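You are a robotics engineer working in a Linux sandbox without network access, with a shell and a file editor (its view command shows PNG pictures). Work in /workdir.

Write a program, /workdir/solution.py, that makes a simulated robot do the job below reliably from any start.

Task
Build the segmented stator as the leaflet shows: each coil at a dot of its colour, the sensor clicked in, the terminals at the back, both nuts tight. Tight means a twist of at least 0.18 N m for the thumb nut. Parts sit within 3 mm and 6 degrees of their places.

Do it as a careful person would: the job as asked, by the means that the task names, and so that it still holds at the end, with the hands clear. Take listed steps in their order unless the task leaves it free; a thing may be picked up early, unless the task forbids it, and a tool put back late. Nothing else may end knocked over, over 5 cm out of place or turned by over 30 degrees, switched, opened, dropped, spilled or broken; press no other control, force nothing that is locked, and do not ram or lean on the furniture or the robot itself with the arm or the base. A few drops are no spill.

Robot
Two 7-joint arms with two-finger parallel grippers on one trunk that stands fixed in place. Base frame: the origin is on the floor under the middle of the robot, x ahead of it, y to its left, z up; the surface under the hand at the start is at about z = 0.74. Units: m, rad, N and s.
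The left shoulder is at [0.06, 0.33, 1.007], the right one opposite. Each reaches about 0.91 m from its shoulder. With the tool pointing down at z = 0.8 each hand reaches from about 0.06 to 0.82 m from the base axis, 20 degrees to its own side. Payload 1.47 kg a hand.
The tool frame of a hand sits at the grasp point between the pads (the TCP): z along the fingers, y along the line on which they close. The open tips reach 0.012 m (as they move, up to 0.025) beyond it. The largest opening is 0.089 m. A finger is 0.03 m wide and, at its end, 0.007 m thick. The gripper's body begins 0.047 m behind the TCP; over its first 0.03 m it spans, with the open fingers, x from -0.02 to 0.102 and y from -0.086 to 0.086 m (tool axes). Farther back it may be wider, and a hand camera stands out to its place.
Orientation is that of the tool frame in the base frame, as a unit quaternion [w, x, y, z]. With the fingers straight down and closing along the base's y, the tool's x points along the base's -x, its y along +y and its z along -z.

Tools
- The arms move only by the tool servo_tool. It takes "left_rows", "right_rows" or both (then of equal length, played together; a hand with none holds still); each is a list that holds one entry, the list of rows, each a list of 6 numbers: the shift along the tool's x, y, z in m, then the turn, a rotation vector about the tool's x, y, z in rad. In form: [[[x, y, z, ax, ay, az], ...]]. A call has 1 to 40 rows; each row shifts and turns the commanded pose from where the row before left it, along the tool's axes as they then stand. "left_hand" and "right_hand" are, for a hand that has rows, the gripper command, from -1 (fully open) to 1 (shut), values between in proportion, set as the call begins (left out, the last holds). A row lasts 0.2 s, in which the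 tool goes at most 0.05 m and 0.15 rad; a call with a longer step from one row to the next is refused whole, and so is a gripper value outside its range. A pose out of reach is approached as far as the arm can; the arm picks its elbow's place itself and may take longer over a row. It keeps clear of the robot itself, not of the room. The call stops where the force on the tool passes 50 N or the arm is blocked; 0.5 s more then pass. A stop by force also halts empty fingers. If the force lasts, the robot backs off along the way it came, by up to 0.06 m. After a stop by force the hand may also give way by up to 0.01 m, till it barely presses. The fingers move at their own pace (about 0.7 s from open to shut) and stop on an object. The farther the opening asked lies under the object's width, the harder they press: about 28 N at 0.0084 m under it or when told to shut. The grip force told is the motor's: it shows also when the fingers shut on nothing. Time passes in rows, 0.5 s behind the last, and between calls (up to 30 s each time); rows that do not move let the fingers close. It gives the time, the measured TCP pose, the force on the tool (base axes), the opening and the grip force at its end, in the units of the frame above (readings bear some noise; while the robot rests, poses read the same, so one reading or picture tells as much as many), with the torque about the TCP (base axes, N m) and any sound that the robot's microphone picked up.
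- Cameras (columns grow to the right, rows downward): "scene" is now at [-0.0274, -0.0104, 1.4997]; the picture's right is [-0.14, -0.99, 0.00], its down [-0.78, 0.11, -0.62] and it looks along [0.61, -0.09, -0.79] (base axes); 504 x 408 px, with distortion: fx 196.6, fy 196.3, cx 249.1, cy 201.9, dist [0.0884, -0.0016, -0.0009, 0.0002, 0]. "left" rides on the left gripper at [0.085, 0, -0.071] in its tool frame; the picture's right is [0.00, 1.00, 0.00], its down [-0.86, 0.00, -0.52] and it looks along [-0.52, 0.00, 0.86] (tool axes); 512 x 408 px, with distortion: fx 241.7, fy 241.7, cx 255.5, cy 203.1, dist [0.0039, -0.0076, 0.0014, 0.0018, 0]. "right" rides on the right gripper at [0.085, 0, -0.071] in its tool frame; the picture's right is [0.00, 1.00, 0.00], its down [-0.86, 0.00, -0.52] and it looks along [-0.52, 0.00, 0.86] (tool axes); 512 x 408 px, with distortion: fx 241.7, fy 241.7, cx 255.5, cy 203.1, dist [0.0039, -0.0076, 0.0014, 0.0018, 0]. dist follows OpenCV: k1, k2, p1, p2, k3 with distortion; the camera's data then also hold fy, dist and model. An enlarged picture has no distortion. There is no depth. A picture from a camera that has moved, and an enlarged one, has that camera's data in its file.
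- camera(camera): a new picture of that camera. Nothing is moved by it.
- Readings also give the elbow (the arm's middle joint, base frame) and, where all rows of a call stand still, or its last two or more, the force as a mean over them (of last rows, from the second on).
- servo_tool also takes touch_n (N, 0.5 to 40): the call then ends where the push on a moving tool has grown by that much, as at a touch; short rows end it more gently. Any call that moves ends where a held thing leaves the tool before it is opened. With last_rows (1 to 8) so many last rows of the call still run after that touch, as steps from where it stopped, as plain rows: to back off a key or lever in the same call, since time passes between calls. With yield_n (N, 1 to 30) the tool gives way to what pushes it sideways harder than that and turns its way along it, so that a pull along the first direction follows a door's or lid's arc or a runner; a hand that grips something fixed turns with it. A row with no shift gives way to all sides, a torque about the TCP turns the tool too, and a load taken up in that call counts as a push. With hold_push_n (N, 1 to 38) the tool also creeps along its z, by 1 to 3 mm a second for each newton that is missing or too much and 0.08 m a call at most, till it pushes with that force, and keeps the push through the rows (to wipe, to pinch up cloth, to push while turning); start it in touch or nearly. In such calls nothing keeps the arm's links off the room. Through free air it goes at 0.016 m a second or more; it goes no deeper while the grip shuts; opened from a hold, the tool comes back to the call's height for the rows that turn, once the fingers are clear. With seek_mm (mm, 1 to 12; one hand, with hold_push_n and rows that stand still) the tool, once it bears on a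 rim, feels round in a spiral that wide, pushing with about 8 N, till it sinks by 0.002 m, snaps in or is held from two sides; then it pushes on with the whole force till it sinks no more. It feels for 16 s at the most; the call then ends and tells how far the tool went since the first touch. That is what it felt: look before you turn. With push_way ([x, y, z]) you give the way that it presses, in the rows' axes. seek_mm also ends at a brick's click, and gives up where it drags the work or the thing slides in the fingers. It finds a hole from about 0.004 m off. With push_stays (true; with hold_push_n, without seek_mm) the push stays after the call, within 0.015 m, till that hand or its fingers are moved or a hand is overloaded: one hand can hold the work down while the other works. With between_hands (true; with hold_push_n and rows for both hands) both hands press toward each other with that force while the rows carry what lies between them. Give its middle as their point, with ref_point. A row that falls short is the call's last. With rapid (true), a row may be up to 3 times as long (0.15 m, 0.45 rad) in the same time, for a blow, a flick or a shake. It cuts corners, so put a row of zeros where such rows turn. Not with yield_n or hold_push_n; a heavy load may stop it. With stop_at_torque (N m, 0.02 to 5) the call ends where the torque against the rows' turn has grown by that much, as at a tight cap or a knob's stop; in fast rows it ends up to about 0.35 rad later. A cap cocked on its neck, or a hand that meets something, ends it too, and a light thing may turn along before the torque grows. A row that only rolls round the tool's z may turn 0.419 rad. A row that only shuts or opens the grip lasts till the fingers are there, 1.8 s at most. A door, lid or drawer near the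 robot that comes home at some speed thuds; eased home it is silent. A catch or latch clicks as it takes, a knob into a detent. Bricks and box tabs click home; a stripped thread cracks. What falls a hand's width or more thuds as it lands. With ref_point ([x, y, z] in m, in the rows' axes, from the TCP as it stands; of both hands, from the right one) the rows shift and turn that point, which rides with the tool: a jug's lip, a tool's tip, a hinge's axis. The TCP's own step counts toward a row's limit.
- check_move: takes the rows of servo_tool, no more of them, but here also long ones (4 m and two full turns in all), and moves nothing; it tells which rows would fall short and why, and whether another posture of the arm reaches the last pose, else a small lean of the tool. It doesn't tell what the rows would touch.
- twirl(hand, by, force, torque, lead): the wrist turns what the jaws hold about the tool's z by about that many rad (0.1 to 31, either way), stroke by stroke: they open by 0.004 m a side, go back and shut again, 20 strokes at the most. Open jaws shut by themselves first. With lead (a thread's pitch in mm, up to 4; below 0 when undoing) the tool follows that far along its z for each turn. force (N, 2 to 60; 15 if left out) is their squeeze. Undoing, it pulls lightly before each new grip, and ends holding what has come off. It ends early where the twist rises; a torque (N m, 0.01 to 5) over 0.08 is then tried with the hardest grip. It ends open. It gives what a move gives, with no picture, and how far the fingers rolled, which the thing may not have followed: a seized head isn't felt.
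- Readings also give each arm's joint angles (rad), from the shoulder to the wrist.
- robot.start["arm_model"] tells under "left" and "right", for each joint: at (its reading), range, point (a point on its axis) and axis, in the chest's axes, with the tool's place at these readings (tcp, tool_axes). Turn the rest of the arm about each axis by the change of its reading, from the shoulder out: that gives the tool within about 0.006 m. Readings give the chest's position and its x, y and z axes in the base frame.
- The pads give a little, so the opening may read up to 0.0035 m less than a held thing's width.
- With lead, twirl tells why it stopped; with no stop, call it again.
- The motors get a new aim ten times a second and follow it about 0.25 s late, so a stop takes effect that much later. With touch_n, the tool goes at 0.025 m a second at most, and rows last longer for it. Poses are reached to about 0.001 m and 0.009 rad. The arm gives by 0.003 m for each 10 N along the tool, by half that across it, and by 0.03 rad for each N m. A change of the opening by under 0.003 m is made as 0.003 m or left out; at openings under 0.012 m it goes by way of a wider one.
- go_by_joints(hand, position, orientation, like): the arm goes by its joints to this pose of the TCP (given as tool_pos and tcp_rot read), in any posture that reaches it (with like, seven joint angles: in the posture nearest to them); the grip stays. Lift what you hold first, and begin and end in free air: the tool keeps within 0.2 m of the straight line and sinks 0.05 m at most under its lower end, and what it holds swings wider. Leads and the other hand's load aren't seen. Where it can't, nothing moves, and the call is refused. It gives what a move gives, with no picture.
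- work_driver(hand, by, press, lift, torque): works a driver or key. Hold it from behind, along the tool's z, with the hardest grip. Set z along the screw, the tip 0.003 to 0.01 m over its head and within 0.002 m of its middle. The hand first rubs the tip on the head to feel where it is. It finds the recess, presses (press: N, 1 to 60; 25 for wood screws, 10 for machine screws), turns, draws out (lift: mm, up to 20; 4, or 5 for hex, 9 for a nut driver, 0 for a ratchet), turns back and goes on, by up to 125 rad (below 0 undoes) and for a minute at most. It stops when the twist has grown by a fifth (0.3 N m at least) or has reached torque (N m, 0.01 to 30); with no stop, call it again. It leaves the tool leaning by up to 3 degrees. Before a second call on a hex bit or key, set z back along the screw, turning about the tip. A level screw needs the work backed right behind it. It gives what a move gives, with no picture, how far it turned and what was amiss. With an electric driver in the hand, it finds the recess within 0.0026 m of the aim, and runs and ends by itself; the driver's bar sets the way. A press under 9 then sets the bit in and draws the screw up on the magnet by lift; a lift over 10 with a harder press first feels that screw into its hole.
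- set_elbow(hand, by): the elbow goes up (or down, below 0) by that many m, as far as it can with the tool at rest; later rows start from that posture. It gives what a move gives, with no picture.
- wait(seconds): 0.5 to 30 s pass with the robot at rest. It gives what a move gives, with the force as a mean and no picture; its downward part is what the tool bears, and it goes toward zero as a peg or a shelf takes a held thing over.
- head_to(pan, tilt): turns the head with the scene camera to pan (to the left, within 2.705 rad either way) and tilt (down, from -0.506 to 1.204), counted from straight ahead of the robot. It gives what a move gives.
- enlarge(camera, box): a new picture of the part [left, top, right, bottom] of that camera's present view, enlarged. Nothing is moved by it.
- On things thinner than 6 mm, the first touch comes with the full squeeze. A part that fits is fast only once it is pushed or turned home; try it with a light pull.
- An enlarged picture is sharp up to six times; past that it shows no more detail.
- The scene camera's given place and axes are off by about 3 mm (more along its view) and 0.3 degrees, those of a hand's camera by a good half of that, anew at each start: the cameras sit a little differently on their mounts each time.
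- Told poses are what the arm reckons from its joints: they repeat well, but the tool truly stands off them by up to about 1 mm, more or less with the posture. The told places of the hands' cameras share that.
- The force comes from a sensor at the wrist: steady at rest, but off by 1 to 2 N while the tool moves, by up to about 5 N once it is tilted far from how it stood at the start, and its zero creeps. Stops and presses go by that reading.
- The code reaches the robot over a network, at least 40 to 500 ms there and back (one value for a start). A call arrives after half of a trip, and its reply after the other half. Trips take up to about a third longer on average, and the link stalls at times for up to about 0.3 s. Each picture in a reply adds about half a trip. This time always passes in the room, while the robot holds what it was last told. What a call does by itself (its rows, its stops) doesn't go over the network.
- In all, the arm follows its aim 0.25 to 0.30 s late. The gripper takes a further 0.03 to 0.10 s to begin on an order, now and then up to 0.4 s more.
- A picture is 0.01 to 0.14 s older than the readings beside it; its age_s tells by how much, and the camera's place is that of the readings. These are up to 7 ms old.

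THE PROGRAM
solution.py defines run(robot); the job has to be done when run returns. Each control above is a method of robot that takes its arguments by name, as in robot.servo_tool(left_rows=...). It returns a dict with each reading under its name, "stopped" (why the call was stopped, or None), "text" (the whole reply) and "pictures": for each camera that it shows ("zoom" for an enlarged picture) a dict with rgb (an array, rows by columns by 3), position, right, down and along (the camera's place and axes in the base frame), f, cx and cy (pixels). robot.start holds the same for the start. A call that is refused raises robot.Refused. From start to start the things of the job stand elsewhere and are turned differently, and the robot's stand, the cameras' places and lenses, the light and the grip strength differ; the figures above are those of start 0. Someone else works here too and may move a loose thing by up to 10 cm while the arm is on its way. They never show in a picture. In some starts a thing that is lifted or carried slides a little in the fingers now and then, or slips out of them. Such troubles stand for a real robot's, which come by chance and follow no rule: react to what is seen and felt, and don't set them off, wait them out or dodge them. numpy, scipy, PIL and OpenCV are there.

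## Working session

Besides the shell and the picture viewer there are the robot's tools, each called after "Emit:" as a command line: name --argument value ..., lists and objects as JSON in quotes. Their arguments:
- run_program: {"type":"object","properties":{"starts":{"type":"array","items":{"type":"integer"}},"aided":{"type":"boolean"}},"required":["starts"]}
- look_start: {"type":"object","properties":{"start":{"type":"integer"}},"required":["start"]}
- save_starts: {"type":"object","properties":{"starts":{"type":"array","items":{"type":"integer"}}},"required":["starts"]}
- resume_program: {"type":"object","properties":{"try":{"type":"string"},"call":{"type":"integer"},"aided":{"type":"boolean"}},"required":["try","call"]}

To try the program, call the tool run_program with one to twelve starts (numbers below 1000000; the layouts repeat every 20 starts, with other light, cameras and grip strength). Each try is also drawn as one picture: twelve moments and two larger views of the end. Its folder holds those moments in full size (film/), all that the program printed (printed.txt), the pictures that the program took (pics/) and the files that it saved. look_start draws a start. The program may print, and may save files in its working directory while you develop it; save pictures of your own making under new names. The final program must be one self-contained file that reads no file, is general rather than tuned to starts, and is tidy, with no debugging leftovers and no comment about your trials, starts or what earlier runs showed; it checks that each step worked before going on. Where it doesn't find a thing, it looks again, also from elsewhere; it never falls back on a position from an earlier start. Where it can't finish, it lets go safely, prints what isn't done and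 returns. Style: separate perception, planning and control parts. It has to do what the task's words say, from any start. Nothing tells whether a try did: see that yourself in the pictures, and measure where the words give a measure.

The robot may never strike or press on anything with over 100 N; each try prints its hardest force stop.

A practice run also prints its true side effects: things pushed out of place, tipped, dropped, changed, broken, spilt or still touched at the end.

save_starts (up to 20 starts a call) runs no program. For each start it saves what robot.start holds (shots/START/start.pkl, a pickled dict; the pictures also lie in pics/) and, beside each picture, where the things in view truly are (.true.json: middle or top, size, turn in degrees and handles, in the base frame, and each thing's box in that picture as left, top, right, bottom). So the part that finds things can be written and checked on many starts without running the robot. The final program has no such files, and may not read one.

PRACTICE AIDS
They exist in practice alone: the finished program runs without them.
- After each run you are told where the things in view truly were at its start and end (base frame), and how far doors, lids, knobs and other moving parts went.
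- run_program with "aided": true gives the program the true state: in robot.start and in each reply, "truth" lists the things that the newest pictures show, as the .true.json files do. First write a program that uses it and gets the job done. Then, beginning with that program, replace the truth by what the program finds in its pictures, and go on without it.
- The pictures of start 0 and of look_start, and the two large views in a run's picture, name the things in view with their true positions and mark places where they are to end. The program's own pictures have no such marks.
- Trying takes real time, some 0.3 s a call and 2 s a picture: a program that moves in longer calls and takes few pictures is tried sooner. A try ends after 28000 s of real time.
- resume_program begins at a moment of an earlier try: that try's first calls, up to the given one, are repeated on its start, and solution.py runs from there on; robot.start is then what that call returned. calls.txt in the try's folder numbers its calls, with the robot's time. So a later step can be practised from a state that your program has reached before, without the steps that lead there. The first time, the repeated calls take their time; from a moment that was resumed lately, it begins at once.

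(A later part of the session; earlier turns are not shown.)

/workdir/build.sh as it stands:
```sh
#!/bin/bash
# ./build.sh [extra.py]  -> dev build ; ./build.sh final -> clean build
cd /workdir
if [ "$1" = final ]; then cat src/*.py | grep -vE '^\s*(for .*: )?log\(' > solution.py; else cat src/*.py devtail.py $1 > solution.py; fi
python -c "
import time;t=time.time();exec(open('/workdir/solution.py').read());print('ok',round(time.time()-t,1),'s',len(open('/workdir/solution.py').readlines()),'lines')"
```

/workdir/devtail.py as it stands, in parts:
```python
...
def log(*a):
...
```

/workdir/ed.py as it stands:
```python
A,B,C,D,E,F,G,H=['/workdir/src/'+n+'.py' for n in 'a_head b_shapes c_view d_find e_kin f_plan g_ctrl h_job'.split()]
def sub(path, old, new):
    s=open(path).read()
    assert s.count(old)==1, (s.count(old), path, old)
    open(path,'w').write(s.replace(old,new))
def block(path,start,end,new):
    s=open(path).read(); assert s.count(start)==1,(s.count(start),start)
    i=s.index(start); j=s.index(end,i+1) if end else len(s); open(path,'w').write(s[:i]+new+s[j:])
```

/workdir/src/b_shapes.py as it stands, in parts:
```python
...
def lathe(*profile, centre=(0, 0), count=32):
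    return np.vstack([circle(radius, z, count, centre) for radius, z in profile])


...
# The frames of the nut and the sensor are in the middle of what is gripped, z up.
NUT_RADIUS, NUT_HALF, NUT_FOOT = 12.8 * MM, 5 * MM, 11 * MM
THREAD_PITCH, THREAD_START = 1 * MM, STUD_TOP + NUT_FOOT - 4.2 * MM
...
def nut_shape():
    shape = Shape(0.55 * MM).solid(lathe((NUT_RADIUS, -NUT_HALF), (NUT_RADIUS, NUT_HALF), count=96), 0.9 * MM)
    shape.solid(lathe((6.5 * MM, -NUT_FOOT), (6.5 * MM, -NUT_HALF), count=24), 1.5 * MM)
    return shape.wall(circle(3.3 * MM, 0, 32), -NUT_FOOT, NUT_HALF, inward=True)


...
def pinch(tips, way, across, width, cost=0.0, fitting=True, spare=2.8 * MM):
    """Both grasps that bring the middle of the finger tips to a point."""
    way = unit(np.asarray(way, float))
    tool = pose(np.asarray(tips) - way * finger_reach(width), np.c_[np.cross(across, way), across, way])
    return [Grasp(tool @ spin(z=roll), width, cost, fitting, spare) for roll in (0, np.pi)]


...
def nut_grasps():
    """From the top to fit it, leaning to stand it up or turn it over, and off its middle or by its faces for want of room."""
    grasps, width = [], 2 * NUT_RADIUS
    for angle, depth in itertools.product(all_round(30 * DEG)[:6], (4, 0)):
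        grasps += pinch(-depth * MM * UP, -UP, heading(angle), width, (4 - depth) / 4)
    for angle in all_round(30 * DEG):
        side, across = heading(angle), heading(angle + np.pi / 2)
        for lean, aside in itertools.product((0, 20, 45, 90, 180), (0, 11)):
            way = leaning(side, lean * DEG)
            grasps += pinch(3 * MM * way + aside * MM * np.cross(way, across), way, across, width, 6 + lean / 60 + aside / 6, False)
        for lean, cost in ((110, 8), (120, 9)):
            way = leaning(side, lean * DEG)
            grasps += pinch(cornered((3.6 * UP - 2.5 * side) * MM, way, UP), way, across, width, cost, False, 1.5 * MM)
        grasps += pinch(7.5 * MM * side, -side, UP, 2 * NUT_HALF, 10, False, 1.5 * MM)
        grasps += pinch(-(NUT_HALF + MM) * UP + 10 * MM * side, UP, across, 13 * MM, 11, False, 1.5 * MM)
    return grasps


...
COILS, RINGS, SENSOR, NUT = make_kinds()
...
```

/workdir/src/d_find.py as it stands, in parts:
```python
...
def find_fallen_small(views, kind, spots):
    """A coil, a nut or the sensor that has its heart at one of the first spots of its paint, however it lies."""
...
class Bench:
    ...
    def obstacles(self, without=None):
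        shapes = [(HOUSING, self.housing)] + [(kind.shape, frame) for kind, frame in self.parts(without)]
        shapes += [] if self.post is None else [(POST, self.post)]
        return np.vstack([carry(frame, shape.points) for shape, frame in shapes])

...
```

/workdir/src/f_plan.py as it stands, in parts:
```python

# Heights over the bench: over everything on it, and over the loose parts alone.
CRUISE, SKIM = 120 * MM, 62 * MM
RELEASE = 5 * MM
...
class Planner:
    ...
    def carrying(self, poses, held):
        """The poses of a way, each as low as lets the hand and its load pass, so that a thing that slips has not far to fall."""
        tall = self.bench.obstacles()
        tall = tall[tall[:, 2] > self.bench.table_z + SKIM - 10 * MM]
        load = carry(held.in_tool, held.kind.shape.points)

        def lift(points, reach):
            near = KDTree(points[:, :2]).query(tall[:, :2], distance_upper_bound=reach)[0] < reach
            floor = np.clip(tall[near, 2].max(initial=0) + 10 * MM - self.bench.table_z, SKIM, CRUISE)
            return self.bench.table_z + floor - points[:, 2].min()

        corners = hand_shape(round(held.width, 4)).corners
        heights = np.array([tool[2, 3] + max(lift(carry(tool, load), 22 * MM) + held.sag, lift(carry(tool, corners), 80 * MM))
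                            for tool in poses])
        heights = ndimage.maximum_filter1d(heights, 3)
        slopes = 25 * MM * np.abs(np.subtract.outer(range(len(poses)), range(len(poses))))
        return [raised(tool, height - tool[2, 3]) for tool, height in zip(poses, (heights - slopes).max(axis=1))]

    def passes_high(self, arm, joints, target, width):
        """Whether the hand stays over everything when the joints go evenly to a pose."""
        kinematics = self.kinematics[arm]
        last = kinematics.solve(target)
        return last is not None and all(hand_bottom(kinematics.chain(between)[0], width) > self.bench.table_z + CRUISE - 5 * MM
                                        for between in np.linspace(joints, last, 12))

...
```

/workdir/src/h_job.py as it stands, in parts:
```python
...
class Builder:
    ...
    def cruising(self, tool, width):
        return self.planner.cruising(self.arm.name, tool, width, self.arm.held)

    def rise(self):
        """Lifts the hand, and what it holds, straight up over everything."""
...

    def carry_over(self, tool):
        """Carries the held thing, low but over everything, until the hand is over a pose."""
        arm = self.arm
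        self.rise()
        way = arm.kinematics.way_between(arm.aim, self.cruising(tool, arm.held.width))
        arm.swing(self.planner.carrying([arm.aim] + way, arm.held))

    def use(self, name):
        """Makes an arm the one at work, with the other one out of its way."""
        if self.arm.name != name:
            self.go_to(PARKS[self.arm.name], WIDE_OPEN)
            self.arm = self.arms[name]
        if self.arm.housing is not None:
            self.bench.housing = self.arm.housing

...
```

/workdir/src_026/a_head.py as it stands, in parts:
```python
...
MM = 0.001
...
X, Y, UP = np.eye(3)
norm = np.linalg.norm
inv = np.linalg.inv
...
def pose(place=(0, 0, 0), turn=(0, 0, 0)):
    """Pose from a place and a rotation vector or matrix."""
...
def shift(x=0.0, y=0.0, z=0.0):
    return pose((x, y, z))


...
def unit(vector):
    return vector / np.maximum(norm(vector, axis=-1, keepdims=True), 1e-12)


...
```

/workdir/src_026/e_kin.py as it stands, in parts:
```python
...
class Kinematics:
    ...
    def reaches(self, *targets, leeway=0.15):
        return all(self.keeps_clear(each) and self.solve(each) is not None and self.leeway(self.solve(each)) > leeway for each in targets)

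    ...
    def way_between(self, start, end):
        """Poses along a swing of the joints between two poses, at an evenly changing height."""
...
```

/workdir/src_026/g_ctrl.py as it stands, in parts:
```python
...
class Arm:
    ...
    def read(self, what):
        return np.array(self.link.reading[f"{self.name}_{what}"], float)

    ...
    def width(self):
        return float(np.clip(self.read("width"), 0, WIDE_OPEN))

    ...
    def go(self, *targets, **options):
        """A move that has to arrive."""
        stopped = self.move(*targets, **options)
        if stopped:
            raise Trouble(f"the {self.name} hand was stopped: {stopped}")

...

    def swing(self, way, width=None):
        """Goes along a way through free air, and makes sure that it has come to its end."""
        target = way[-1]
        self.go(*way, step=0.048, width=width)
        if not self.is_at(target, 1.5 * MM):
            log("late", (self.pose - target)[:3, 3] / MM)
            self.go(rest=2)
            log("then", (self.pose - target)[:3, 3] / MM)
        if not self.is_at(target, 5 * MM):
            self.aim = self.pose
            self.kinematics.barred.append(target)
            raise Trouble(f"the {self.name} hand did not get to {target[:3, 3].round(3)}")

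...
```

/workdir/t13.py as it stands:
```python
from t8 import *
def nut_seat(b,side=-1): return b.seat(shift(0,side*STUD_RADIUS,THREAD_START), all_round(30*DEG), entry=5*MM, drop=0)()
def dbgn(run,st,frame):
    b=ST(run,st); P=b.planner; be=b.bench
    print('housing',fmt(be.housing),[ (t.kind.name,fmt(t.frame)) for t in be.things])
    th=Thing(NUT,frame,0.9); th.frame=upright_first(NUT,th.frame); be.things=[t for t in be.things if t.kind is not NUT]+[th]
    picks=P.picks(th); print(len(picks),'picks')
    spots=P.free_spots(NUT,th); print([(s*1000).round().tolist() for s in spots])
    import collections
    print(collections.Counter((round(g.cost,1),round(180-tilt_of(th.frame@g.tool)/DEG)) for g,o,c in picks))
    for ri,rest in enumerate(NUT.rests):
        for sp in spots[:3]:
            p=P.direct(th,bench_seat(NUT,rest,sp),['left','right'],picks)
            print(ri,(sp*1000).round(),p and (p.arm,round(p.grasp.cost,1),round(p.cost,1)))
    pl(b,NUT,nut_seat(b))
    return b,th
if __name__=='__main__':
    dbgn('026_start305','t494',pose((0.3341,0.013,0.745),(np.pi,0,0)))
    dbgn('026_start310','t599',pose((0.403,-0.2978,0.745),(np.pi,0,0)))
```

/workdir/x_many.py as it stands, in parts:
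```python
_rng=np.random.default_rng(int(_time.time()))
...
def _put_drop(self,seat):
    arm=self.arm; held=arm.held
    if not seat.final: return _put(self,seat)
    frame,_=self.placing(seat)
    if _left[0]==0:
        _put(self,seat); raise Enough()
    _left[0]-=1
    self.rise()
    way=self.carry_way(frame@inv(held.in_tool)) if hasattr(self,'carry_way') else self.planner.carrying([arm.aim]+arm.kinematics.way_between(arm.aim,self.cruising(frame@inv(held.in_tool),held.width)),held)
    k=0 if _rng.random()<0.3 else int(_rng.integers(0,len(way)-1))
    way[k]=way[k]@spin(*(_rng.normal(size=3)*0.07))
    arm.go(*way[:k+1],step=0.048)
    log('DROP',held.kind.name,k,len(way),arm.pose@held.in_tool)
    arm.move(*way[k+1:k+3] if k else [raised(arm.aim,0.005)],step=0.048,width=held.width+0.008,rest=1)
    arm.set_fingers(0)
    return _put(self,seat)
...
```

```bash
cd /workdir && python - <<'EOF'
from ed import *
sub(B,'''        grasps += pinch(-(NUT_HALF + MM) * UP + 10 * MM * side, UP, across, 13 * MM, 11, False, 1.5 * MM)
''','''        for aside in (0, 11):
            grasps += pinch(aside * MM * side - (NUT_HALF + MM) * UP, UP, across, 2 * NUT_HUB, 11, False, 1.5 * MM)
''')
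sub(B,'and off its middle or by its faces for want of room','and for want of room off its middle, by its faces or its hub')
sub(B,'NUT_RADIUS, NUT_HALF, NUT_FOOT = 12.8 * MM, 5 * MM, 11 * MM','NUT_RADIUS, NUT_HALF, NUT_HUB, NUT_FOOT = 12.8 * MM, 5 * MM, 6.5 * MM, 11 * MM')
sub(B,'lathe((6.5 * MM, -NUT_FOOT), (6.5 * MM, -NUT_HALF), count=24)','lathe((NUT_HUB, -NUT_FOOT), (NUT_HUB, -NUT_HALF), count=24)')
sub(F,'''# Heights over the bench: over everything on it, and over the loose parts alone.
CRUISE, SKIM = 120 * MM, 62 * MM''','''# Heights over the bench: over everything on it, over the loose parts alone, and over the small round ones alone.
CRUISE, SKIM, LOW_SKIM = 120 * MM, 62 * MM, 30 * MM''')
sub(F,'''        tall = self.bench.obstacles()
        tall = tall[tall[:, 2] > self.bench.table_z + SKIM - 10 * MM]
''','''        skim, tall = LOW_SKIM if held.kind.round else SKIM, self.bench.obstacles()
        tall = tall[tall[:, 2] > self.bench.table_z + skim - 10 * MM]
''')
sub(F,'self.bench.table_z, SKIM, CRUISE)','self.bench.table_z, skim, CRUISE)')
sub(F,'''    def passes_high(self''','''    def route(self, arm, start, tool, held):
        """The way of a held thing to over a pose. A round one comes to the housing from outside, as it would be lost in the bore."""
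        kinematics, over = self.kinematics[arm], self.cruising(arm, tool, held.width, held)
        outward = ((tool @ held.in_tool)[:3, 3] - self.bench.housing[:3, 3]) * (1, 1, 0)
        outside = shift(*(0.06 * unit(outward))) @ over
        stops = [start, outside, over] if held.kind.round and norm(outward) < 0.08 and kinematics.reaches(outside) else [start, over]
        return self.carrying([start] + [each for leg in zip(stops, stops[1:]) for each in kinematics.way_between(*leg)], held)

    def passes_high(self''')
block(H,'    def carry_over(self, tool):','    def use(self','''    def carry_over(self, tool):
        """Carries the held thing, low but over everything, until the hand is over a pose; gently if it could roll."""
        arm = self.arm
        self.rise()
        arm.swing(self.planner.route(arm.name, arm.aim, tool, arm.held), step=0.02 if arm.held.kind.round else 0.048)

''')
sub(G,'''    def swing(self, way, width=None):''','''    def swing(self, way, width=None, step=0.048):''')
sub(G,'self.go(*way, step=0.048, width=width)','self.go(*way, step=step, width=width)')
s=open('x_many.py').read()
i=s.index('    way=self.carry_way'); j=s.index('\n',i)
s=s[:i]+"    way=self.planner.route(arm.name,arm.aim,frame@inv(held.in_tool),held); st=0.02 if held.kind.round else 0.048"+s[j:]
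s=s.replace('step=0.048','step=st').replace("int(_rng.integers(0,len(way)-1))","int(_rng.integers(0,max(2,int(len(way)*0.7))))")
open('x_many.py','w').write(s)
EOF
cat > t16.py <<'EOF'
from t13 import *
dbgn('027_start111','t447',pose((0.3647,-0.1374,0.7635),Rotation.from_matrix((lambda vs: find_fallen_small(vs,NUT,np.array([[0.3633,-0.1345,0.7639]])).frame)([RV('027_start111',i) for i in (85,86,87,88)])[:3,:3]).as_matrix()))
EOF
python t16.py | tail -3 | cut -c1-200; grep -E "c(36[0-9]|37[0-9]|38[0-9]) " runs/026_start305/log.txt | cut -c1-170;  grep -E "c(37[0-9]|38[0-9]|4[0-9][0-9]|5[0-6][0-9]) " runs/026_start310/log.txt | cut -c1-150
```

```text
5 [ 320. -260.  740.] None
5 [ 235. -230.  740.] None
thumb nut <[364.7, -137.4, 763.5] y107.5 t41.5> left 8.2 8.4 False <[235.0, -125.0, 750.9] y0.0 t0.0> 12 tool tilt 26 2.1 s
[618 c361 v69] seated red ring 0.8980 <[-0.1, 0.3, 0.2] y0.1 t0.0>
[618 c361 v69] STATE yellow_ring
[628 c365 v71] seen yellow ring <[626.9, -264.1, 753.7] y-170.8 t7.6> 0.90 [-0.41, -0.25, 1.1]
[635 c368 v71] TROUBLE the fingers met something 6 mm over their place at the yellow ring
[640 c373 v73] seen yellow ring <[627.1, -264.1, 753.9] y-170.8 t7.5> 0.91 [0.15, 0.08, 0.21]
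[649 c377 v73] grip yellow ring right 0.8000 0.8535 left -0.28 width 20.80 [1.0, 0.1, 0.9] [0.06, 0.59, 0.01, 1.77, -0.12, 0.89, 0.52]
[651 c378 v73] TROUBLE the yellow ring has left the fingers
[666 c388 v77] found yellow ring <[626.5, -265.6, 754.1] y-172.7 t8.1> 0.92
[648 c373 v70] seen red ring <[518.7, -641.5, 755.7] y101.8 t12.0> 0.91 [-0.36, 0.45, -0.83]
[655 c377 v70] grip red ring right 0.00 0.12 left -0.68 width 20.00 [0.4, -0.2, 0.4] [-0.58, 0.54, -0.02, 1.84, 0.2, 0.93, 2.21]
[656 c378 v70] TROUBLE the red ring has left the fingers
[671 c388 v74] found red ring <[523.4, -617.0, 758.3] y101.1 t0.3> 0.92
[696 c401 v77] held 0.92 [-0.83, 0.63, 0.16] [0.17, -0.25, -0.24] 20.00 [-0.2, 0.86, 0.77, 1.22, -0.58, 1.28, -1.01]
[700 c403 v77] put [0.0, 0.0] height 0.50 left 0.42 [-0.9, -2.7, 0.5] [0.08, -0.93]
[702 c406 v78] seated red ring 0.92 <[-0.0, 0.6, -0.3] y0.3 t0.2>
[702 c406 v78] STATE yellow_ring
[710 c410 v80] seen yellow ring <[733.2, -331.0, 752.6] y-136.2 t8.8> 0.91 [-1.18, -0.14, -0.64]
[717 c414 v80] grip yellow ring right 0.8000 0.8535 left 0.59 width 20.40 [0.9, 0.0, 2.7] [-0.14, 0.91, 0.21, 1.21, -0.22, 1.19, 1.44]
[724 c418 v81] held 0.94 [-0.52, -0.13, 0.61] [-0.04, -0.13, 0.21] 20.40 [-0.22, 0.79, 0.7, 1.3, -0.51, 1.23, -0.54]
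[726 c420 v81] put [0.0, 0.0] height 0.00 left 28.89 [0.5, 0.1, -0.6] [1.24, 0.21]
[730 c422 v81] put [0.0, 0.0] height 0.00 left 0.69 [-0.4, -0.7, 0.2] [-0.86, -0.79]
[732 c425 v82] seated yellow ring 0.8304 <[0.1, 0.5, -0.5] y-0.1 t0.3>
[732 c425 v82] STATE blue_ring
[746 c430 v84] seen blue ring <[737.2, -595.0, 753.2] y139.4 t8.9> 0.90 [-0.98, 0.19, -0.91]
[754 c433 v84] TROUBLE the fingers met something 8 mm over their place at the blue ring
[760 c438 v86] seen blue ring <[737.8, -595.3, 753.6] y139.4 t9.0> 0.94 [0.61, -0.3, -0.01]
[768 c441 v86] TROUBLE the fingers met something 7 mm over their place at the blue ring
[776 c446 v88] seen blue ring <[737.6, -595.1, 753.6] y139.4 t8.5> 0.8868 [-0.15, 0.18, -0.16]
[786 c450 v88] grip blue ring right 7.00 7.96 left -0.00 width 19.20 [0.5, 0.1, 0.4] [-0.24, 0.93, -0.1, 1.28, -0.44, 0.85, 1.18]
[789 c452 v88] TROUBLE the blue ring has left the fingers
[804 c462 v92] found blue ring <[716.1, -611.6, 754.6] y129.7 t10.8> 0.94
[817 c467 v94] seen blue ring <[715.6, -611.8, 754.6] y129.7 t10.8> 0.94 [-0.44, -0.16, -0.54]
[824 c471 v94] grip blue ring right 0.00 1.59 left 0.13 width 20.40 [0.6, 0.1, 0.6] [-0.51, 1.1, 0.04, 0.88, 0.11, 1.28, -2.27]
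[833 c475 v95] held 0.8712 [-1.53, 0.37, 0.23] [-0.1, -0.26, 0.37] 20.40 [0.57, 0.7, -0.36, 1.31, 0.25, 1.18, 0.73]
[836 c477 v95] put [0.0, 0.0] height 0.00 left 1.04 [-0.1, 0.1, 0.1] [-0.93, -0.15]
[839 c480 v96] seated blue ring 0.8199 <[0.7, 0.0, -0.1] y-0.1 t0.3>
[839 c480 v96] STATE grey_ring
[846 c484 v98] seen grey ring <[764.7, 80.9, 759.5] y4.9 t1.7> 0.59 [-0.6, -0.02, 1.94]
[855 c487 v98] TROUBLE the fingers met something 4 mm over their place at the grey ring
[865 c492 v100] seen grey ring <[766.9, 83.5, 759.9] y4.9 t0.3> 0.8848 [2.17, 2.62, 0.43]
[877 c496 v100] grip grey ring right 8.00 9.98 left -0.30 width 18.80 [1.0, -0.5, 0.9] [0.55, 1.11, 0.02, 1.34, -0.16, -0.18, 0.1]
[885 c498 v100] late [0.14, -1.34, 0.84]
[886 c499 v100] then [0.44, -1.34, 0.74]
[887 c501 v101] held 0.24 [-8.62, 0.71, -2.65] [0.74, -29.47, 0.45] 18.00 [-0.15, 0.51, -0.33, 2.56, -0.05, -0.77, 0.21]
[889 c503 v101] put [0.0, 0.0] height 0.00 left 4.32 [0.3, 0.3, 4.9] [0.94, -1.64]
[892 c505 v101] put [0.0, 0.0] height 0.00 left 4.22 [-0.2, 0.6, 4.9] [1.14, -2.14]
[898 c508 v101] late [0.74, -1.39, 1.13]
[899 c509 v101] then [0.74, -1.39, 1.13]
[901 c511 v102] late [0.72, -1.3, 1.03]
[902 c512 v102] then [0.62, -1.5, 1.03]
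[902 c513 v103] seen grey ring <[521.6, -616.4, 758.9] y-58.8 t6.0> 0.27 [-1.54, 0.89, -0.57]
[902 c513 v103] TROUBLE the grey ring is no longer where it was seen
[915 c522 v107] found grey ring <[517.3, -616.0, 759.4] y109.8 t0.1> 0.7946
[925 c527 v109] seen grey ring <[517.1, -616.1, 759.5] y109.7 t0.1> 0.7684 [-0.25, -0.11, 0.06]
[932 c531 v109] grip grey ring right 0.00 0.00 left 0.21 width 20.40 [0.7, -0.1, 0.6] [-0.7, 0.48, 0.06, 1.97, -0.04, 0.69, 0.08]
[938 c535 v110] held 0.7126 [-1.25, 0.09, -0.23] [-0.39, -0.09, -0.47] 20.40 [-0.08, 0.62, 0.39, 1.44, -0.25, 1.13, -0.17]
[941 c537 v110] put [0.0, 0.0] height 0.00 left 15.90 [0.2, -0.2, -0.8] [-0.06, -0.56]
[943 c539 v110] put [0.0, 0.0] height 0.00 left 15.90 [-0.9, -1.7, -0.4] [-0.36, -0.46]
[945 c541 v110] put [0.8, 0.0] height 0.00 left 14.80 [-1.2, -2.1, 0.4] [0.44, -0.27]
[947 c543 v110] put [-0.8, 0.0] height 0.00 left 19.20 [0.4, -0.1, -0.8] [0.54, 1.74]
[948 c545 v111] held 0.46 [0.27, 0.12, 0.2] [0.64, 0.84, -0.39] 20.40 [-0.07, 0.62, 0.38, 1.44, -0.24, 1.12, -0.16]
[952 c547 v111] put [0.0, 0.0] height 0.00 left 2.11 [-1.6, -1.1, 3.5] [-0.85, -0.63]
[954 c550 v112] seated grey ring 0.7516 <[0.1, 0.2, -0.4] y-0.2 t0.2>
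[954 c550 v112] STATE left_thumb_nut
[961 c555 v114] seen thumb nut <[555.2, -38.2, 750.4] y99.8 t0.3> 1.00 [1.83, -0.06, -0.94]
[961 c555 v114] post <[563.7, -78.7, 764.0] y0.0 t0.0>
[969 c559 v114] grip thumb nut right 0.00 0.00 left 0.05 width 26.00 [0.5, -0.1, 0.5] [0.53, 0.6, 0.0, 1.79, 0.0, 0.74, -2.11]
[973 c563 v115] held 0.8222 [-1.01, 0.27, 0.59] [-0.13, -0.2, 0.0] 26.00 [0.41, 0.63, -0.03, 1.4, 0.02, 1.11, -2.25]
[973 c563 v115] dots 3 [0.08, 0.16, -0.02] 0.01 0.03
[976 c565 v115] put [0.0, 0.0] height 0.00 left 0.37 [2.8, -2.2, 0.6] [0.83, -1.31]
[1039 c566 v115] twirl 20 <[645.7, -94.7, 864.3] y-58.1 t178.8> None fingers rolled: 20.001 strokes: 7
[1039 c567 v116] nut 55.70 1.00
[1098 c568 v116] twirl 15.09 <[645.8, -94.8, 862.8] y-46.4 t178.3> None fingers rolled: 15.08 strokes: 6
[1098 c569 v117] nut 53.95 0.8797
```

```bash
cd /workdir && echo "TESTS=[('left thumb nut',5),('right thumb nut',4),('sensor',4)]" | cat x_many.py - > x_now.py; ./build.sh x_now.py; cat > hs.sh <<'EOF'
#!/bin/bash
for r in /workdir/runs/$1_*; do echo == $r; grep -E "DROP|found|TROUBLE|FAILED|DONE|grip" $r/log.txt | sed -E 's/thumb nut/nut/; s/ left \S+ width.*//; s/(found.*> [0-9.]{4}).*/\1/; s/^\[[0-9]+ /[/; s/(\.[0-9])[0-9]+/\1/g; s/([0-9])\.[0-9](,|\]|>| t)/\1\2/g' | grep -v "has left the fingers$" | cut -c1-110; done
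EOF
chmod +x hs.sh
```

```text
(no output)
```

Emit:
run_program --starts '[102,109,116]' --aided true

```text
start 102: the program ran to its end; ended at 1722 s after 797 calls; force stops 0; side effects: none; picture: runs/028_start102/film.png
truly, at the start (base frame, m): red coil segment middle [0.412, 0.385, 0.77], turned -7.0 degrees; red coil segment middle [0.405, 0.328, 0.77], turned -4.0 degrees; yellow coil segment middle [0.467, 0.378, 0.77], turned -10.0 degrees; yellow coil segment middle [0.46, 0.321, 0.77], turned -7.0 degrees; blue coil segment middle [0.523, 0.372, 0.77], turned -13.0 degrees; blue coil segment middle [0.516, 0.314, 0.77], turned -10.0 degrees; red coil segment middle [0.398, 0.27, 0.77], turned -1.0 degrees; red coil segment middle [0.391, 0.213, 0.77], turned 2.0 degrees; yellow coil segment middle [0.453, 0.263, 0.77], turned -4.0 degrees; yellow coil segment middle [0.446, 0.206, 0.77], turned -1.0 degrees; blue coil segment middle [0.509, 0.257, 0.77], turned -7.0 degrees; blue coil segment middle [0.502, 0.199, 0.77], turned -4.0 degrees; black bus ring middle [0.428, -0.241, 0.756], turned -93.0 degrees; red bus ring middle [0.405, -0.504, 0.762], turned -136.0 degrees; yellow bus ring middle [0.681, -0.222, 0.763], turned -13.0 degrees; blue bus ring middle [0.632, -0.464, 0.763], turned -25.0 degrees
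truly, at the end (base frame, m): red coil segment middle [0.412, 0.385, 0.77], turned -7.0 degrees; red coil segment middle [0.405, 0.328, 0.77], turned -4.0 degrees; yellow coil segment middle [0.467, 0.378, 0.77], turned -10.0 degrees; yellow coil segment middle [0.46, 0.321, 0.77], turned -7.0 degrees; blue coil segment middle [0.523, 0.372, 0.77], turned -13.0 degrees; blue coil segment middle [0.516, 0.314, 0.77], turned -10.0 degrees; red coil segment middle [0.398, 0.27, 0.77], turned -1.0 degrees; red coil segment middle [0.391, 0.213, 0.77], turned 2.0 degrees; yellow coil segment middle [0.453, 0.263, 0.77], turned -4.0 degrees; yellow coil segment middle [0.446, 0.206, 0.77], turned -1.0 degrees; blue coil segment middle [0.509, 0.257, 0.77], turned -7.0 degrees; blue coil segment middle [0.502, 0.199, 0.77], turned -4.0 degrees; black bus ring middle [0.428, -0.241, 0.756], turned -93.0 degrees; red bus ring middle [0.405, -0.504, 0.762], turned -136.0 degrees; yellow bus ring middle [0.684, -0.213, 0.763], turned -2.0 degrees; blue bus ring middle [0.632, -0.464, 0.763], turned -25.0 degrees
failed: []

start 109: the program ran to its end; ended at 4205 s after 1940 calls; force stops 0; side effects: sg nut1 on the floor; picture: runs/028_start109/film.png
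truly, at the start (base frame, m): red coil segment middle [0.323, 0.236, 0.77], turned 1.0 degrees; red coil segment middle [0.324, 0.178, 0.77], turned 4.0 degrees; yellow coil segment middle [0.379, 0.237, 0.77], turned -2.0 degrees; yellow coil segment middle [0.38, 0.179, 0.77], turned 1.0 degrees; blue coil segment middle [0.435, 0.238, 0.77], turned -5.0 degrees; blue coil segment middle [0.436, 0.18, 0.77], turned -2.0 degrees; red coil segment middle [0.325, 0.12, 0.77], turned 7.0 degrees; red coil segment middle [0.326, 0.062, 0.77], turned 10.0 degrees; yellow coil segment middle [0.381, 0.121, 0.77], turned 4.0 degrees; yellow coil segment middle [0.382, 0.063, 0.77], turned 7.0 degrees; blue coil segment middle [0.437, 0.122, 0.77], turned 1.0 degrees; blue coil segment middle [0.438, 0.064, 0.77], turned 4.0 degrees; black bus ring middle [0.387, -0.318, 0.756], turned -95.0 degrees; red bus ring middle [0.338, -0.543, 0.766], turned 91.0 degrees; yellow bus ring middle [0.597, -0.391, 0.764], turned 90.0 degrees; blue bus ring middle [0.581, -0.578, 0.764], turned 120.0 degrees
truly, at the end (base frame, m): red coil segment middle [0.323, 0.236, 0.77], turned 1.0 degrees; red coil segment middle [0.324, 0.178, 0.77], turned 4.0 degrees; yellow coil segment middle [0.379, 0.238, 0.77], turned -2.0 degrees; yellow coil segment middle [0.38, 0.18, 0.77], turned 1.0 degrees; blue coil segment middle [0.435, 0.239, 0.77], turned -5.0 degrees; blue coil segment middle [0.436, 0.181, 0.77], turned -2.0 degrees; red coil segment middle [0.325, 0.12, 0.77], turned 7.0 degrees; red coil segment middle [0.327, 0.062, 0.77], turned 10.0 degrees; yellow coil segment middle [0.381, 0.122, 0.77], turned 4.0 degrees; yellow coil segment middle [0.383, 0.064, 0.77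], turned 7.0 degrees; blue coil segment middle [0.437, 0.123, 0.77], turned 1.0 degrees; blue coil segment middle [0.439, 0.065, 0.77], turned 4.0 degrees; black bus ring middle [0.388, -0.32, 0.756], turned -97.0 degrees; red bus ring middle [0.338, -0.543, 0.766], turned 91.0 degrees; yellow bus ring middle [0.597, -0.391, 0.764], turned 90.0 degrees; blue bus ring middle [0.581, -0.578, 0.764], turned 120.0 degrees
failed: ['sensor']

start 116: the program ran to its end; ended at 3683 s after 1549 calls; force stops 0; side effects: sg nut0 on the floor; sg nut1 on the floor; picture: runs/028_start116/film.png
truly, at the start (base frame, m): red coil segment middle [0.414, 0.333, 0.77], turned -9.0 degrees; red coil segment middle [0.405, 0.276, 0.77], turned -6.0 degrees; yellow coil segment middle [0.469, 0.325, 0.77], turned -12.0 degrees; yellow coil segment middle [0.461, 0.267, 0.77], turned -9.0 degrees; blue coil segment middle [0.525, 0.316, 0.77], turned -15.0 degrees; blue coil segment middle [0.516, 0.259, 0.77], turned -12.0 degrees; red coil segment middle [0.396, 0.219, 0.77], turned -3.0 degrees; red coil segment middle [0.388, 0.161, 0.77], turned 0.0 degrees; yellow coil segment middle [0.452, 0.21, 0.77], turned -6.0 degrees; yellow coil segment middle [0.443, 0.153, 0.77], turned -3.0 degrees; blue coil segment middle [0.507, 0.202, 0.77], turned -9.0 degrees; blue coil segment middle [0.498, 0.144, 0.77], turned -6.0 degrees; black bus ring middle [0.506, -0.307, 0.756], turned -80.0 degrees; red bus ring middle [0.535, -0.564, 0.763], turned 152.0 degrees; yellow bus ring middle [0.687, -0.306, 0.768], turned 106.0 degrees; blue bus ring middle [0.723, -0.528, 0.763], turned 2.0 degrees
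truly, at the end (base frame, m): red coil segment middle [0.414, 0.333, 0.77], turned -9.0 degrees; red coil segment middle [0.405, 0.276, 0.77], turned -6.0 degrees; yellow coil segment middle [0.469, 0.325, 0.77], turned -12.0 degrees; yellow coil segment middle [0.461, 0.267, 0.77], turned -9.0 degrees; blue coil segment middle [0.525, 0.316, 0.77], turned -15.0 degrees; blue coil segment middle [0.516, 0.259, 0.77], turned -12.0 degrees; red coil segment middle [0.396, 0.219, 0.77], turned -3.0 degrees; red coil segment middle [0.388, 0.161, 0.77], turned 0.0 degrees; yellow coil segment middle [0.452, 0.21, 0.77], turned -6.0 degrees; yellow coil segment middle [0.443, 0.153, 0.77], turned -3.0 degrees; blue coil segment middle [0.507, 0.202, 0.77], turned -9.0 degrees; blue coil segment middle [0.498, 0.144, 0.77], turned -6.0 degrees; black bus ring middle [0.506, -0.307, 0.756], turned -80.0 degrees; red bus ring middle [0.535, -0.564, 0.763], turned 152.0 degrees; yellow bus ring middle [0.687, -0.306, 0.768], turned 106.0 degrees; blue bus ring middle [0.723, -0.528, 0.763], turned 2.0 degrees
failed: ['left thumb nut', 'right thumb nut']
```

```bash
cd /workdir && ./hs.sh 028
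```

```text
== /workdir/runs/028_start102
[c66 v24] grip nut left 0.0 0.0
[c68 v24] DROP nut 8 13 <[581, 112, 853] y-143 t2>
[c87 v32] found nut <[633, 58, 763] y137 t1> 0.9
[c100 v36] grip nut left 0.0 0.0
[c102 v36] DROP nut 4 17 <[434, -77, 853] y134 t8>
[c122 v44] found nut <[487, -142, 745] y27 t179> 0.8
[c131 v46] TROUBLE the fingers met something 14 mm over their place at the nut
[c143 v48] TROUBLE the fingers met something 4 mm over their place at the nut
[c155 v50] grip nut right 8 9.9
[c156 v50] TROUBLE the nut can't be put in place as it is held
[c175 v53] grip nut right 8.5 9.9
[c193 v56] grip nut right 0.0 0.0
[c195 v56] DROP nut 6 11 <[589, 108, 855] y-152 t4>
[c215 v64] found nut <[514, 140, 752] y-22 t41> 0.9
[c224 v66] grip nut left 6.7 7.0
[c241 v69] grip nut left 0.0 0.0
[c243 v69] DROP nut 3 11 <[532, 35, 853] y15 t2>
[c261 v77] found nut <[506, 118, 751] y-80 t0> 1.0
[c269 v79] grip nut left 0.0 0.0
[c271 v79] DROP nut 1 8 <[522, 115, 854] y30 t1>
[c291 v87] found nut <[621, 210, 753] y-18 t89> 0.7
[c300 v89] grip nut left 10 10.3
[c317 v92] grip nut left 1.0 1.3
[c343 v95] DONE left nut
[c360 v98] grip nut left 0.0 0.0
[c362 v98] DROP nut 2 7 <[519, -37, 854] y7 t3>
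[c380 v106] found nut <[522, -39, 763] y151 t0> 0.9
[c388 v108] grip nut left 7.8 7.8
[c404 v111] grip nut left 0.0 0.0
[c406 v111] DROP nut 0 7 <[477, -8, 854] y-146 t4>
[c426 v119] found nut <[473, 37, 752] y-50 t41> 0.9
[c434 v121] grip nut left 1.0 1.0
[c436 v121] DROP nut 0 20 <[474, 37, 835] y-48 t42>
[c456 v129] found nut <[473, -92, 745] y-106 t179> 0.8
[c464 v131] grip nut left 8 9.4
[c481 v134] grip nut left 1.0 2.9
[c483 v134] DROP nut 0 7 <[482, -0, 862] y86 t45>
[c503 v142] found nut <[446, 72, 748] y0 t164> 0.9
[c512 v144] grip nut left 8 9.1
[c528 v147] grip nut left 1.0 1.0
[c529 v147] TROUBLE the fingers closed to 11 mm at the nut
[c538 v149] grip nut left 7.5 7.6
[c557 v157] found nut <[457, 22, 752] y-53 t41> 0.9
[c577 v165] grip nut left 7.8 7.8
[c594 v168] grip nut left 0.0 0.0
[c600 v169] DONE right nut
[c617 v172] grip sensor left 1.0 1.4
[c619 v172] DROP sensor 2 27 <[389, -33, 805] y93 t83>
[c639 v180] found sensor <[397, -22, 751] y112 t90> 0.8
[c649 v182] grip sensor right 4.6 5.7
[c650 v182] TROUBLE the fingers closed to 0 mm at the sensor
[c659 v184] grip sensor right 10 10.0
[c678 v192] found sensor <[364, 38, 747] y124 t90> 0.9
[c686 v194] grip sensor right 1.0 1.4
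[c688 v194] DROP sensor 0 25 <[364, 37, 855] y121 t88>
[c708 v202] found sensor <[365, 37, 747] y125 t90> 0.9
[c716 v204] grip sensor right 1.0 1.4
[c718 v204] DROP sensor 0 52 <[363, 34, 856] y119 t88>
[c738 v212] found sensor <[351, 62, 747] y-56 t90> 0.8
[c747 v214] grip sensor right 1.0 1.4
[c749 v214] DROP sensor 0 50 <[349, 61, 812] y-56 t90>
[c769 v222] found sensor <[363, 35, 747] y-57 t89> 0.9
[c778 v224] grip sensor right 1.0 1.4
[c785 v225] DONE sensor
== /workdir/runs/028_start109
[c66 v24] grip nut left 0.0 0.0
[c68 v24] DROP nut 0 11 <[368, -100, 854] y-70 t5>
[c88 v32] found nut <[283, -42, 747] y179 t166> 0.9
[c98 v34] grip nut left 11 12.2
[c114 v37] grip nut left 8 10.9
[c131 v40] grip nut left 0.0 0.0
[c133 v40] DROP nut 0 15 <[375, -46, 859] y108 t26>
[c153 v48] found nut <[424, -84, 756] y111 t179> 0.9
[c161 v52] found sensor <[279, -70, 747] y-101 t90> 0.9
[c170 v54] grip nut left 10.8 10.8
[c187 v57] grip nut left 8 9.1
[c199 v60] TROUBLE the nut is no longer where it was seen
[c216 v68] found nut <[293, -225, 750] y-134 t0> 1.0
[c225 v70] grip nut left 0.0 0.0
[c227 v70] DROP nut 0 16 <[293, -223, 803] y71 t5>
[c248 v78] found nut <[240, -212, 744] y20 t179> 0.8
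[c257 v80] grip nut right 0.0 0.0
[c259 v80] DROP nut 8 13 <[476, 19, 853] y-179 t7>
[c302 v100] found nut <[297, 12, 744] y-71 t179> 0.8
[c317 v104] TROUBLE the fingers met something 2 mm over their place at the nut
[c332 v108] TROUBLE the fingers met something 10 mm over their place at the nut
[c343 v110] TROUBLE the fingers met something 25 mm over their place at the nut
[c354 v112] TROUBLE the fingers met something 24 mm over their place at the nut
[c365 v114] grip nut left 9 11.0
[c383 v117] grip nut left 8.5 9.9
[c395 v120] TROUBLE the nut is no longer where it was seen
[c412 v128] found nut <[390, -84, 752] y158 t44> 0.8
[c421 v130] grip nut left 8.1 8.3
[c437 v133] grip nut left 0.0 0.0
[c439 v133] DROP nut 0 11 <[374, -131, 854] y156 t2>
[c459 v141] found nut <[374, -131, 751] y69 t0> 1.0
[c468 v143] grip nut left 0.0 0.0
[c475 v144] DONE left nut
[c492 v147] grip nut left 0.0 0.0
[c494 v147] DROP nut 0 7 <[374, -82, 853] y-21 t3>
[c514 v155] found nut <[388, -234, 753] y-75 t52> 0.9
[c523 v157] grip nut left 1.0 1.0
[c525 v157] DROP nut 12 20 <[392, -302, 864] y29 t37>
[c546 v165] found nut <[381, -304, 755] y-0 t41> 0.9
[c555 v167] grip nut right 8.1 8.3
[c571 v170] grip nut right 0.0 0.0
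[c573 v170] DROP nut 5 11 <[467, -197, 864] y153 t5>
[c593 v178] found nut <[342, -193, 747] y-6 t164> 0.8
[c601 v180] grip nut right 8 10.2
[c614 v183] TROUBLE the nut is no longer where it was seen
[c630 v191] found nut <[380, -196, 750] y14 t0> 0.9
[c639 v193] grip nut right 0.0 0.0
[c641 v193] DROP nut 1 9 <[398, -199, 853] y178 t5>
[c758 v246] TROUBLE the fingers met something 2 mm over their place at the nut
[c776 v254] found nut <[580, -380, 836] y113 t164> 0.2
[c881 v304] TROUBLE the fingers met something 9 mm over their place at the nut
[c996 v358] TROUBLE the fingers met something 9 mm over their place at the nut
[c1110 v412] TROUBLE the fingers met something 10 mm over their place at the nut
[c1232 v468] grip nut left 9 12.8
[c1236 v469] TROUBLE the nut can't be put in place as it is held
[c1286 v490] found nut <[282, -240, 752] y60 t89> 0.8
[c1367 v528] grip nut right 7.5 7.6
[c1489 v583] grip nut right 1.0 1.1
[c1495 v584] DONE right nut
[c1515 v587] grip sensor left 1.0 1.4
[c1517 v587] DROP sensor 0 28 <[276, -69, 808] y-98 t91>
[c1627 v638] TROUBLE no sensor was found
[c1731 v690] TROUBLE no sensor was found
[c1835 v742] TROUBLE no sensor was found
[c1939 v794] TROUBLE no sensor was found
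[c1939 v794] FAILED sensor 1 the sensor could not be fitted (the sensor has left the fingers, no sensor was fo
== /workdir/runs/028_start116
[c66 v24] grip nut left 0.0 0.0
[c68 v24] DROP nut 0 13 <[367, 50, 810] y-144 t5>
[c88 v32] found nut <[342, 9, 745] y88 t179> 0.8
[c96 v34] grip nut left 8 10.6
[c114 v42] found nut <[342, 7, 745] y97 t179> 0.9
[c122 v44] grip nut left 8 9.1
[c134 v47] TROUBLE the nut is no longer where it was seen
[c151 v55] found nut <[472, -44, 751] y-25 t0> 0.9
[c159 v59] found sensor <[356, -61, 747] y-75 t90> 0.8
[c167 v61] grip nut left 0.0 0.0
[c169 v61] DROP nut 0 11 <[469, -47, 854] y-158 t8>
[c189 v69] found nut <[355, -148, 745] y-12 t179> 0.8
[c198 v71] grip nut left 8 9.1
[c210 v74] TROUBLE the nut is no longer where it was seen
[c227 v82] found nut <[472, -43, 751] y172 t0> 1.0
[c236 v84] grip nut left 0.0 0.0
[c238 v84] DROP nut 0 11 <[472, -41, 855] y-23 t2>
[c258 v92] found nut <[472, -41, 751] y135 t0> 1.0
[c267 v94] grip nut left 0.0 0.0
[c269 v94] DROP nut 6 11 <[584, 57, 854] y146 t6>
[c369 v142] found grey ring <[656, 134, 758] y-14 t0> 0.8
[c377 v146] found blue coil <[496, 145, 769] y-5 t0> 0.8
[c385 v150] found blue coil <[513, 259, 769] y-11 t0> 0.8
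[c402 v156] grip nut right 0.0 0.0
[c421 v164] found nut <[352, -218, 752] y44 t41> 0.9
[c430 v166] grip nut right 6.3 6.3
[c552 v221] grip nut right 0.0 0.0
[c554 v221] DROP nut 0 11 <[473, -59, 854] y122 t2>
[c662 v273] TROUBLE no nut was found
[c766 v325] TROUBLE no nut was found
[c870 v377] TROUBLE no nut was found
[c974 v429] TROUBLE no nut was found
[c974 v429] FAILED left nut 5 the thumb nut could not be fitted (the thumb nut has left the fingers, the thumb
[c1078 v481] TROUBLE no nut was found
[c1182 v533] TROUBLE no nut was found
[c1286 v585] TROUBLE no nut was found
[c1390 v637] TROUBLE no nut was found
[c1390 v637] FAILED right nut 0 the thumb nut could not be fitted (no thumb nut was found)
[c1399 v639] grip sensor right 1.0 1.4
[c1401 v639] DROP sensor 0 37 <[356, -60, 810] y-91 t92>
[c1421 v647] found sensor <[369, 46, 746] y79 t90> 0.8
[c1430 v649] grip sensor right 1.0 1.4
[c1432 v649] DROP sensor 21 34 <[410, -56, 801] y159 t26>
[c1451 v657] found sensor <[373, -42, 747] y-15 t90> 0.8
[c1460 v659] grip sensor right 1.0 1.4
[c1462 v659] DROP sensor 18 36 <[424, -58, 814] y111 t50>
[c1482 v667] found sensor <[475, 10, 747] y127 t90> 0.9
[c1491 v669] grip sensor right 1.0 2.4
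[c1493 v669] DROP sensor 4 21 <[430, -35, 857] y127 t76>
[c1513 v677] found sensor <[351, 49, 747] y-46 t88> 0.9
[c1522 v679] grip sensor right 1.0 1.4
[c1540 v681] DONE sensor
```

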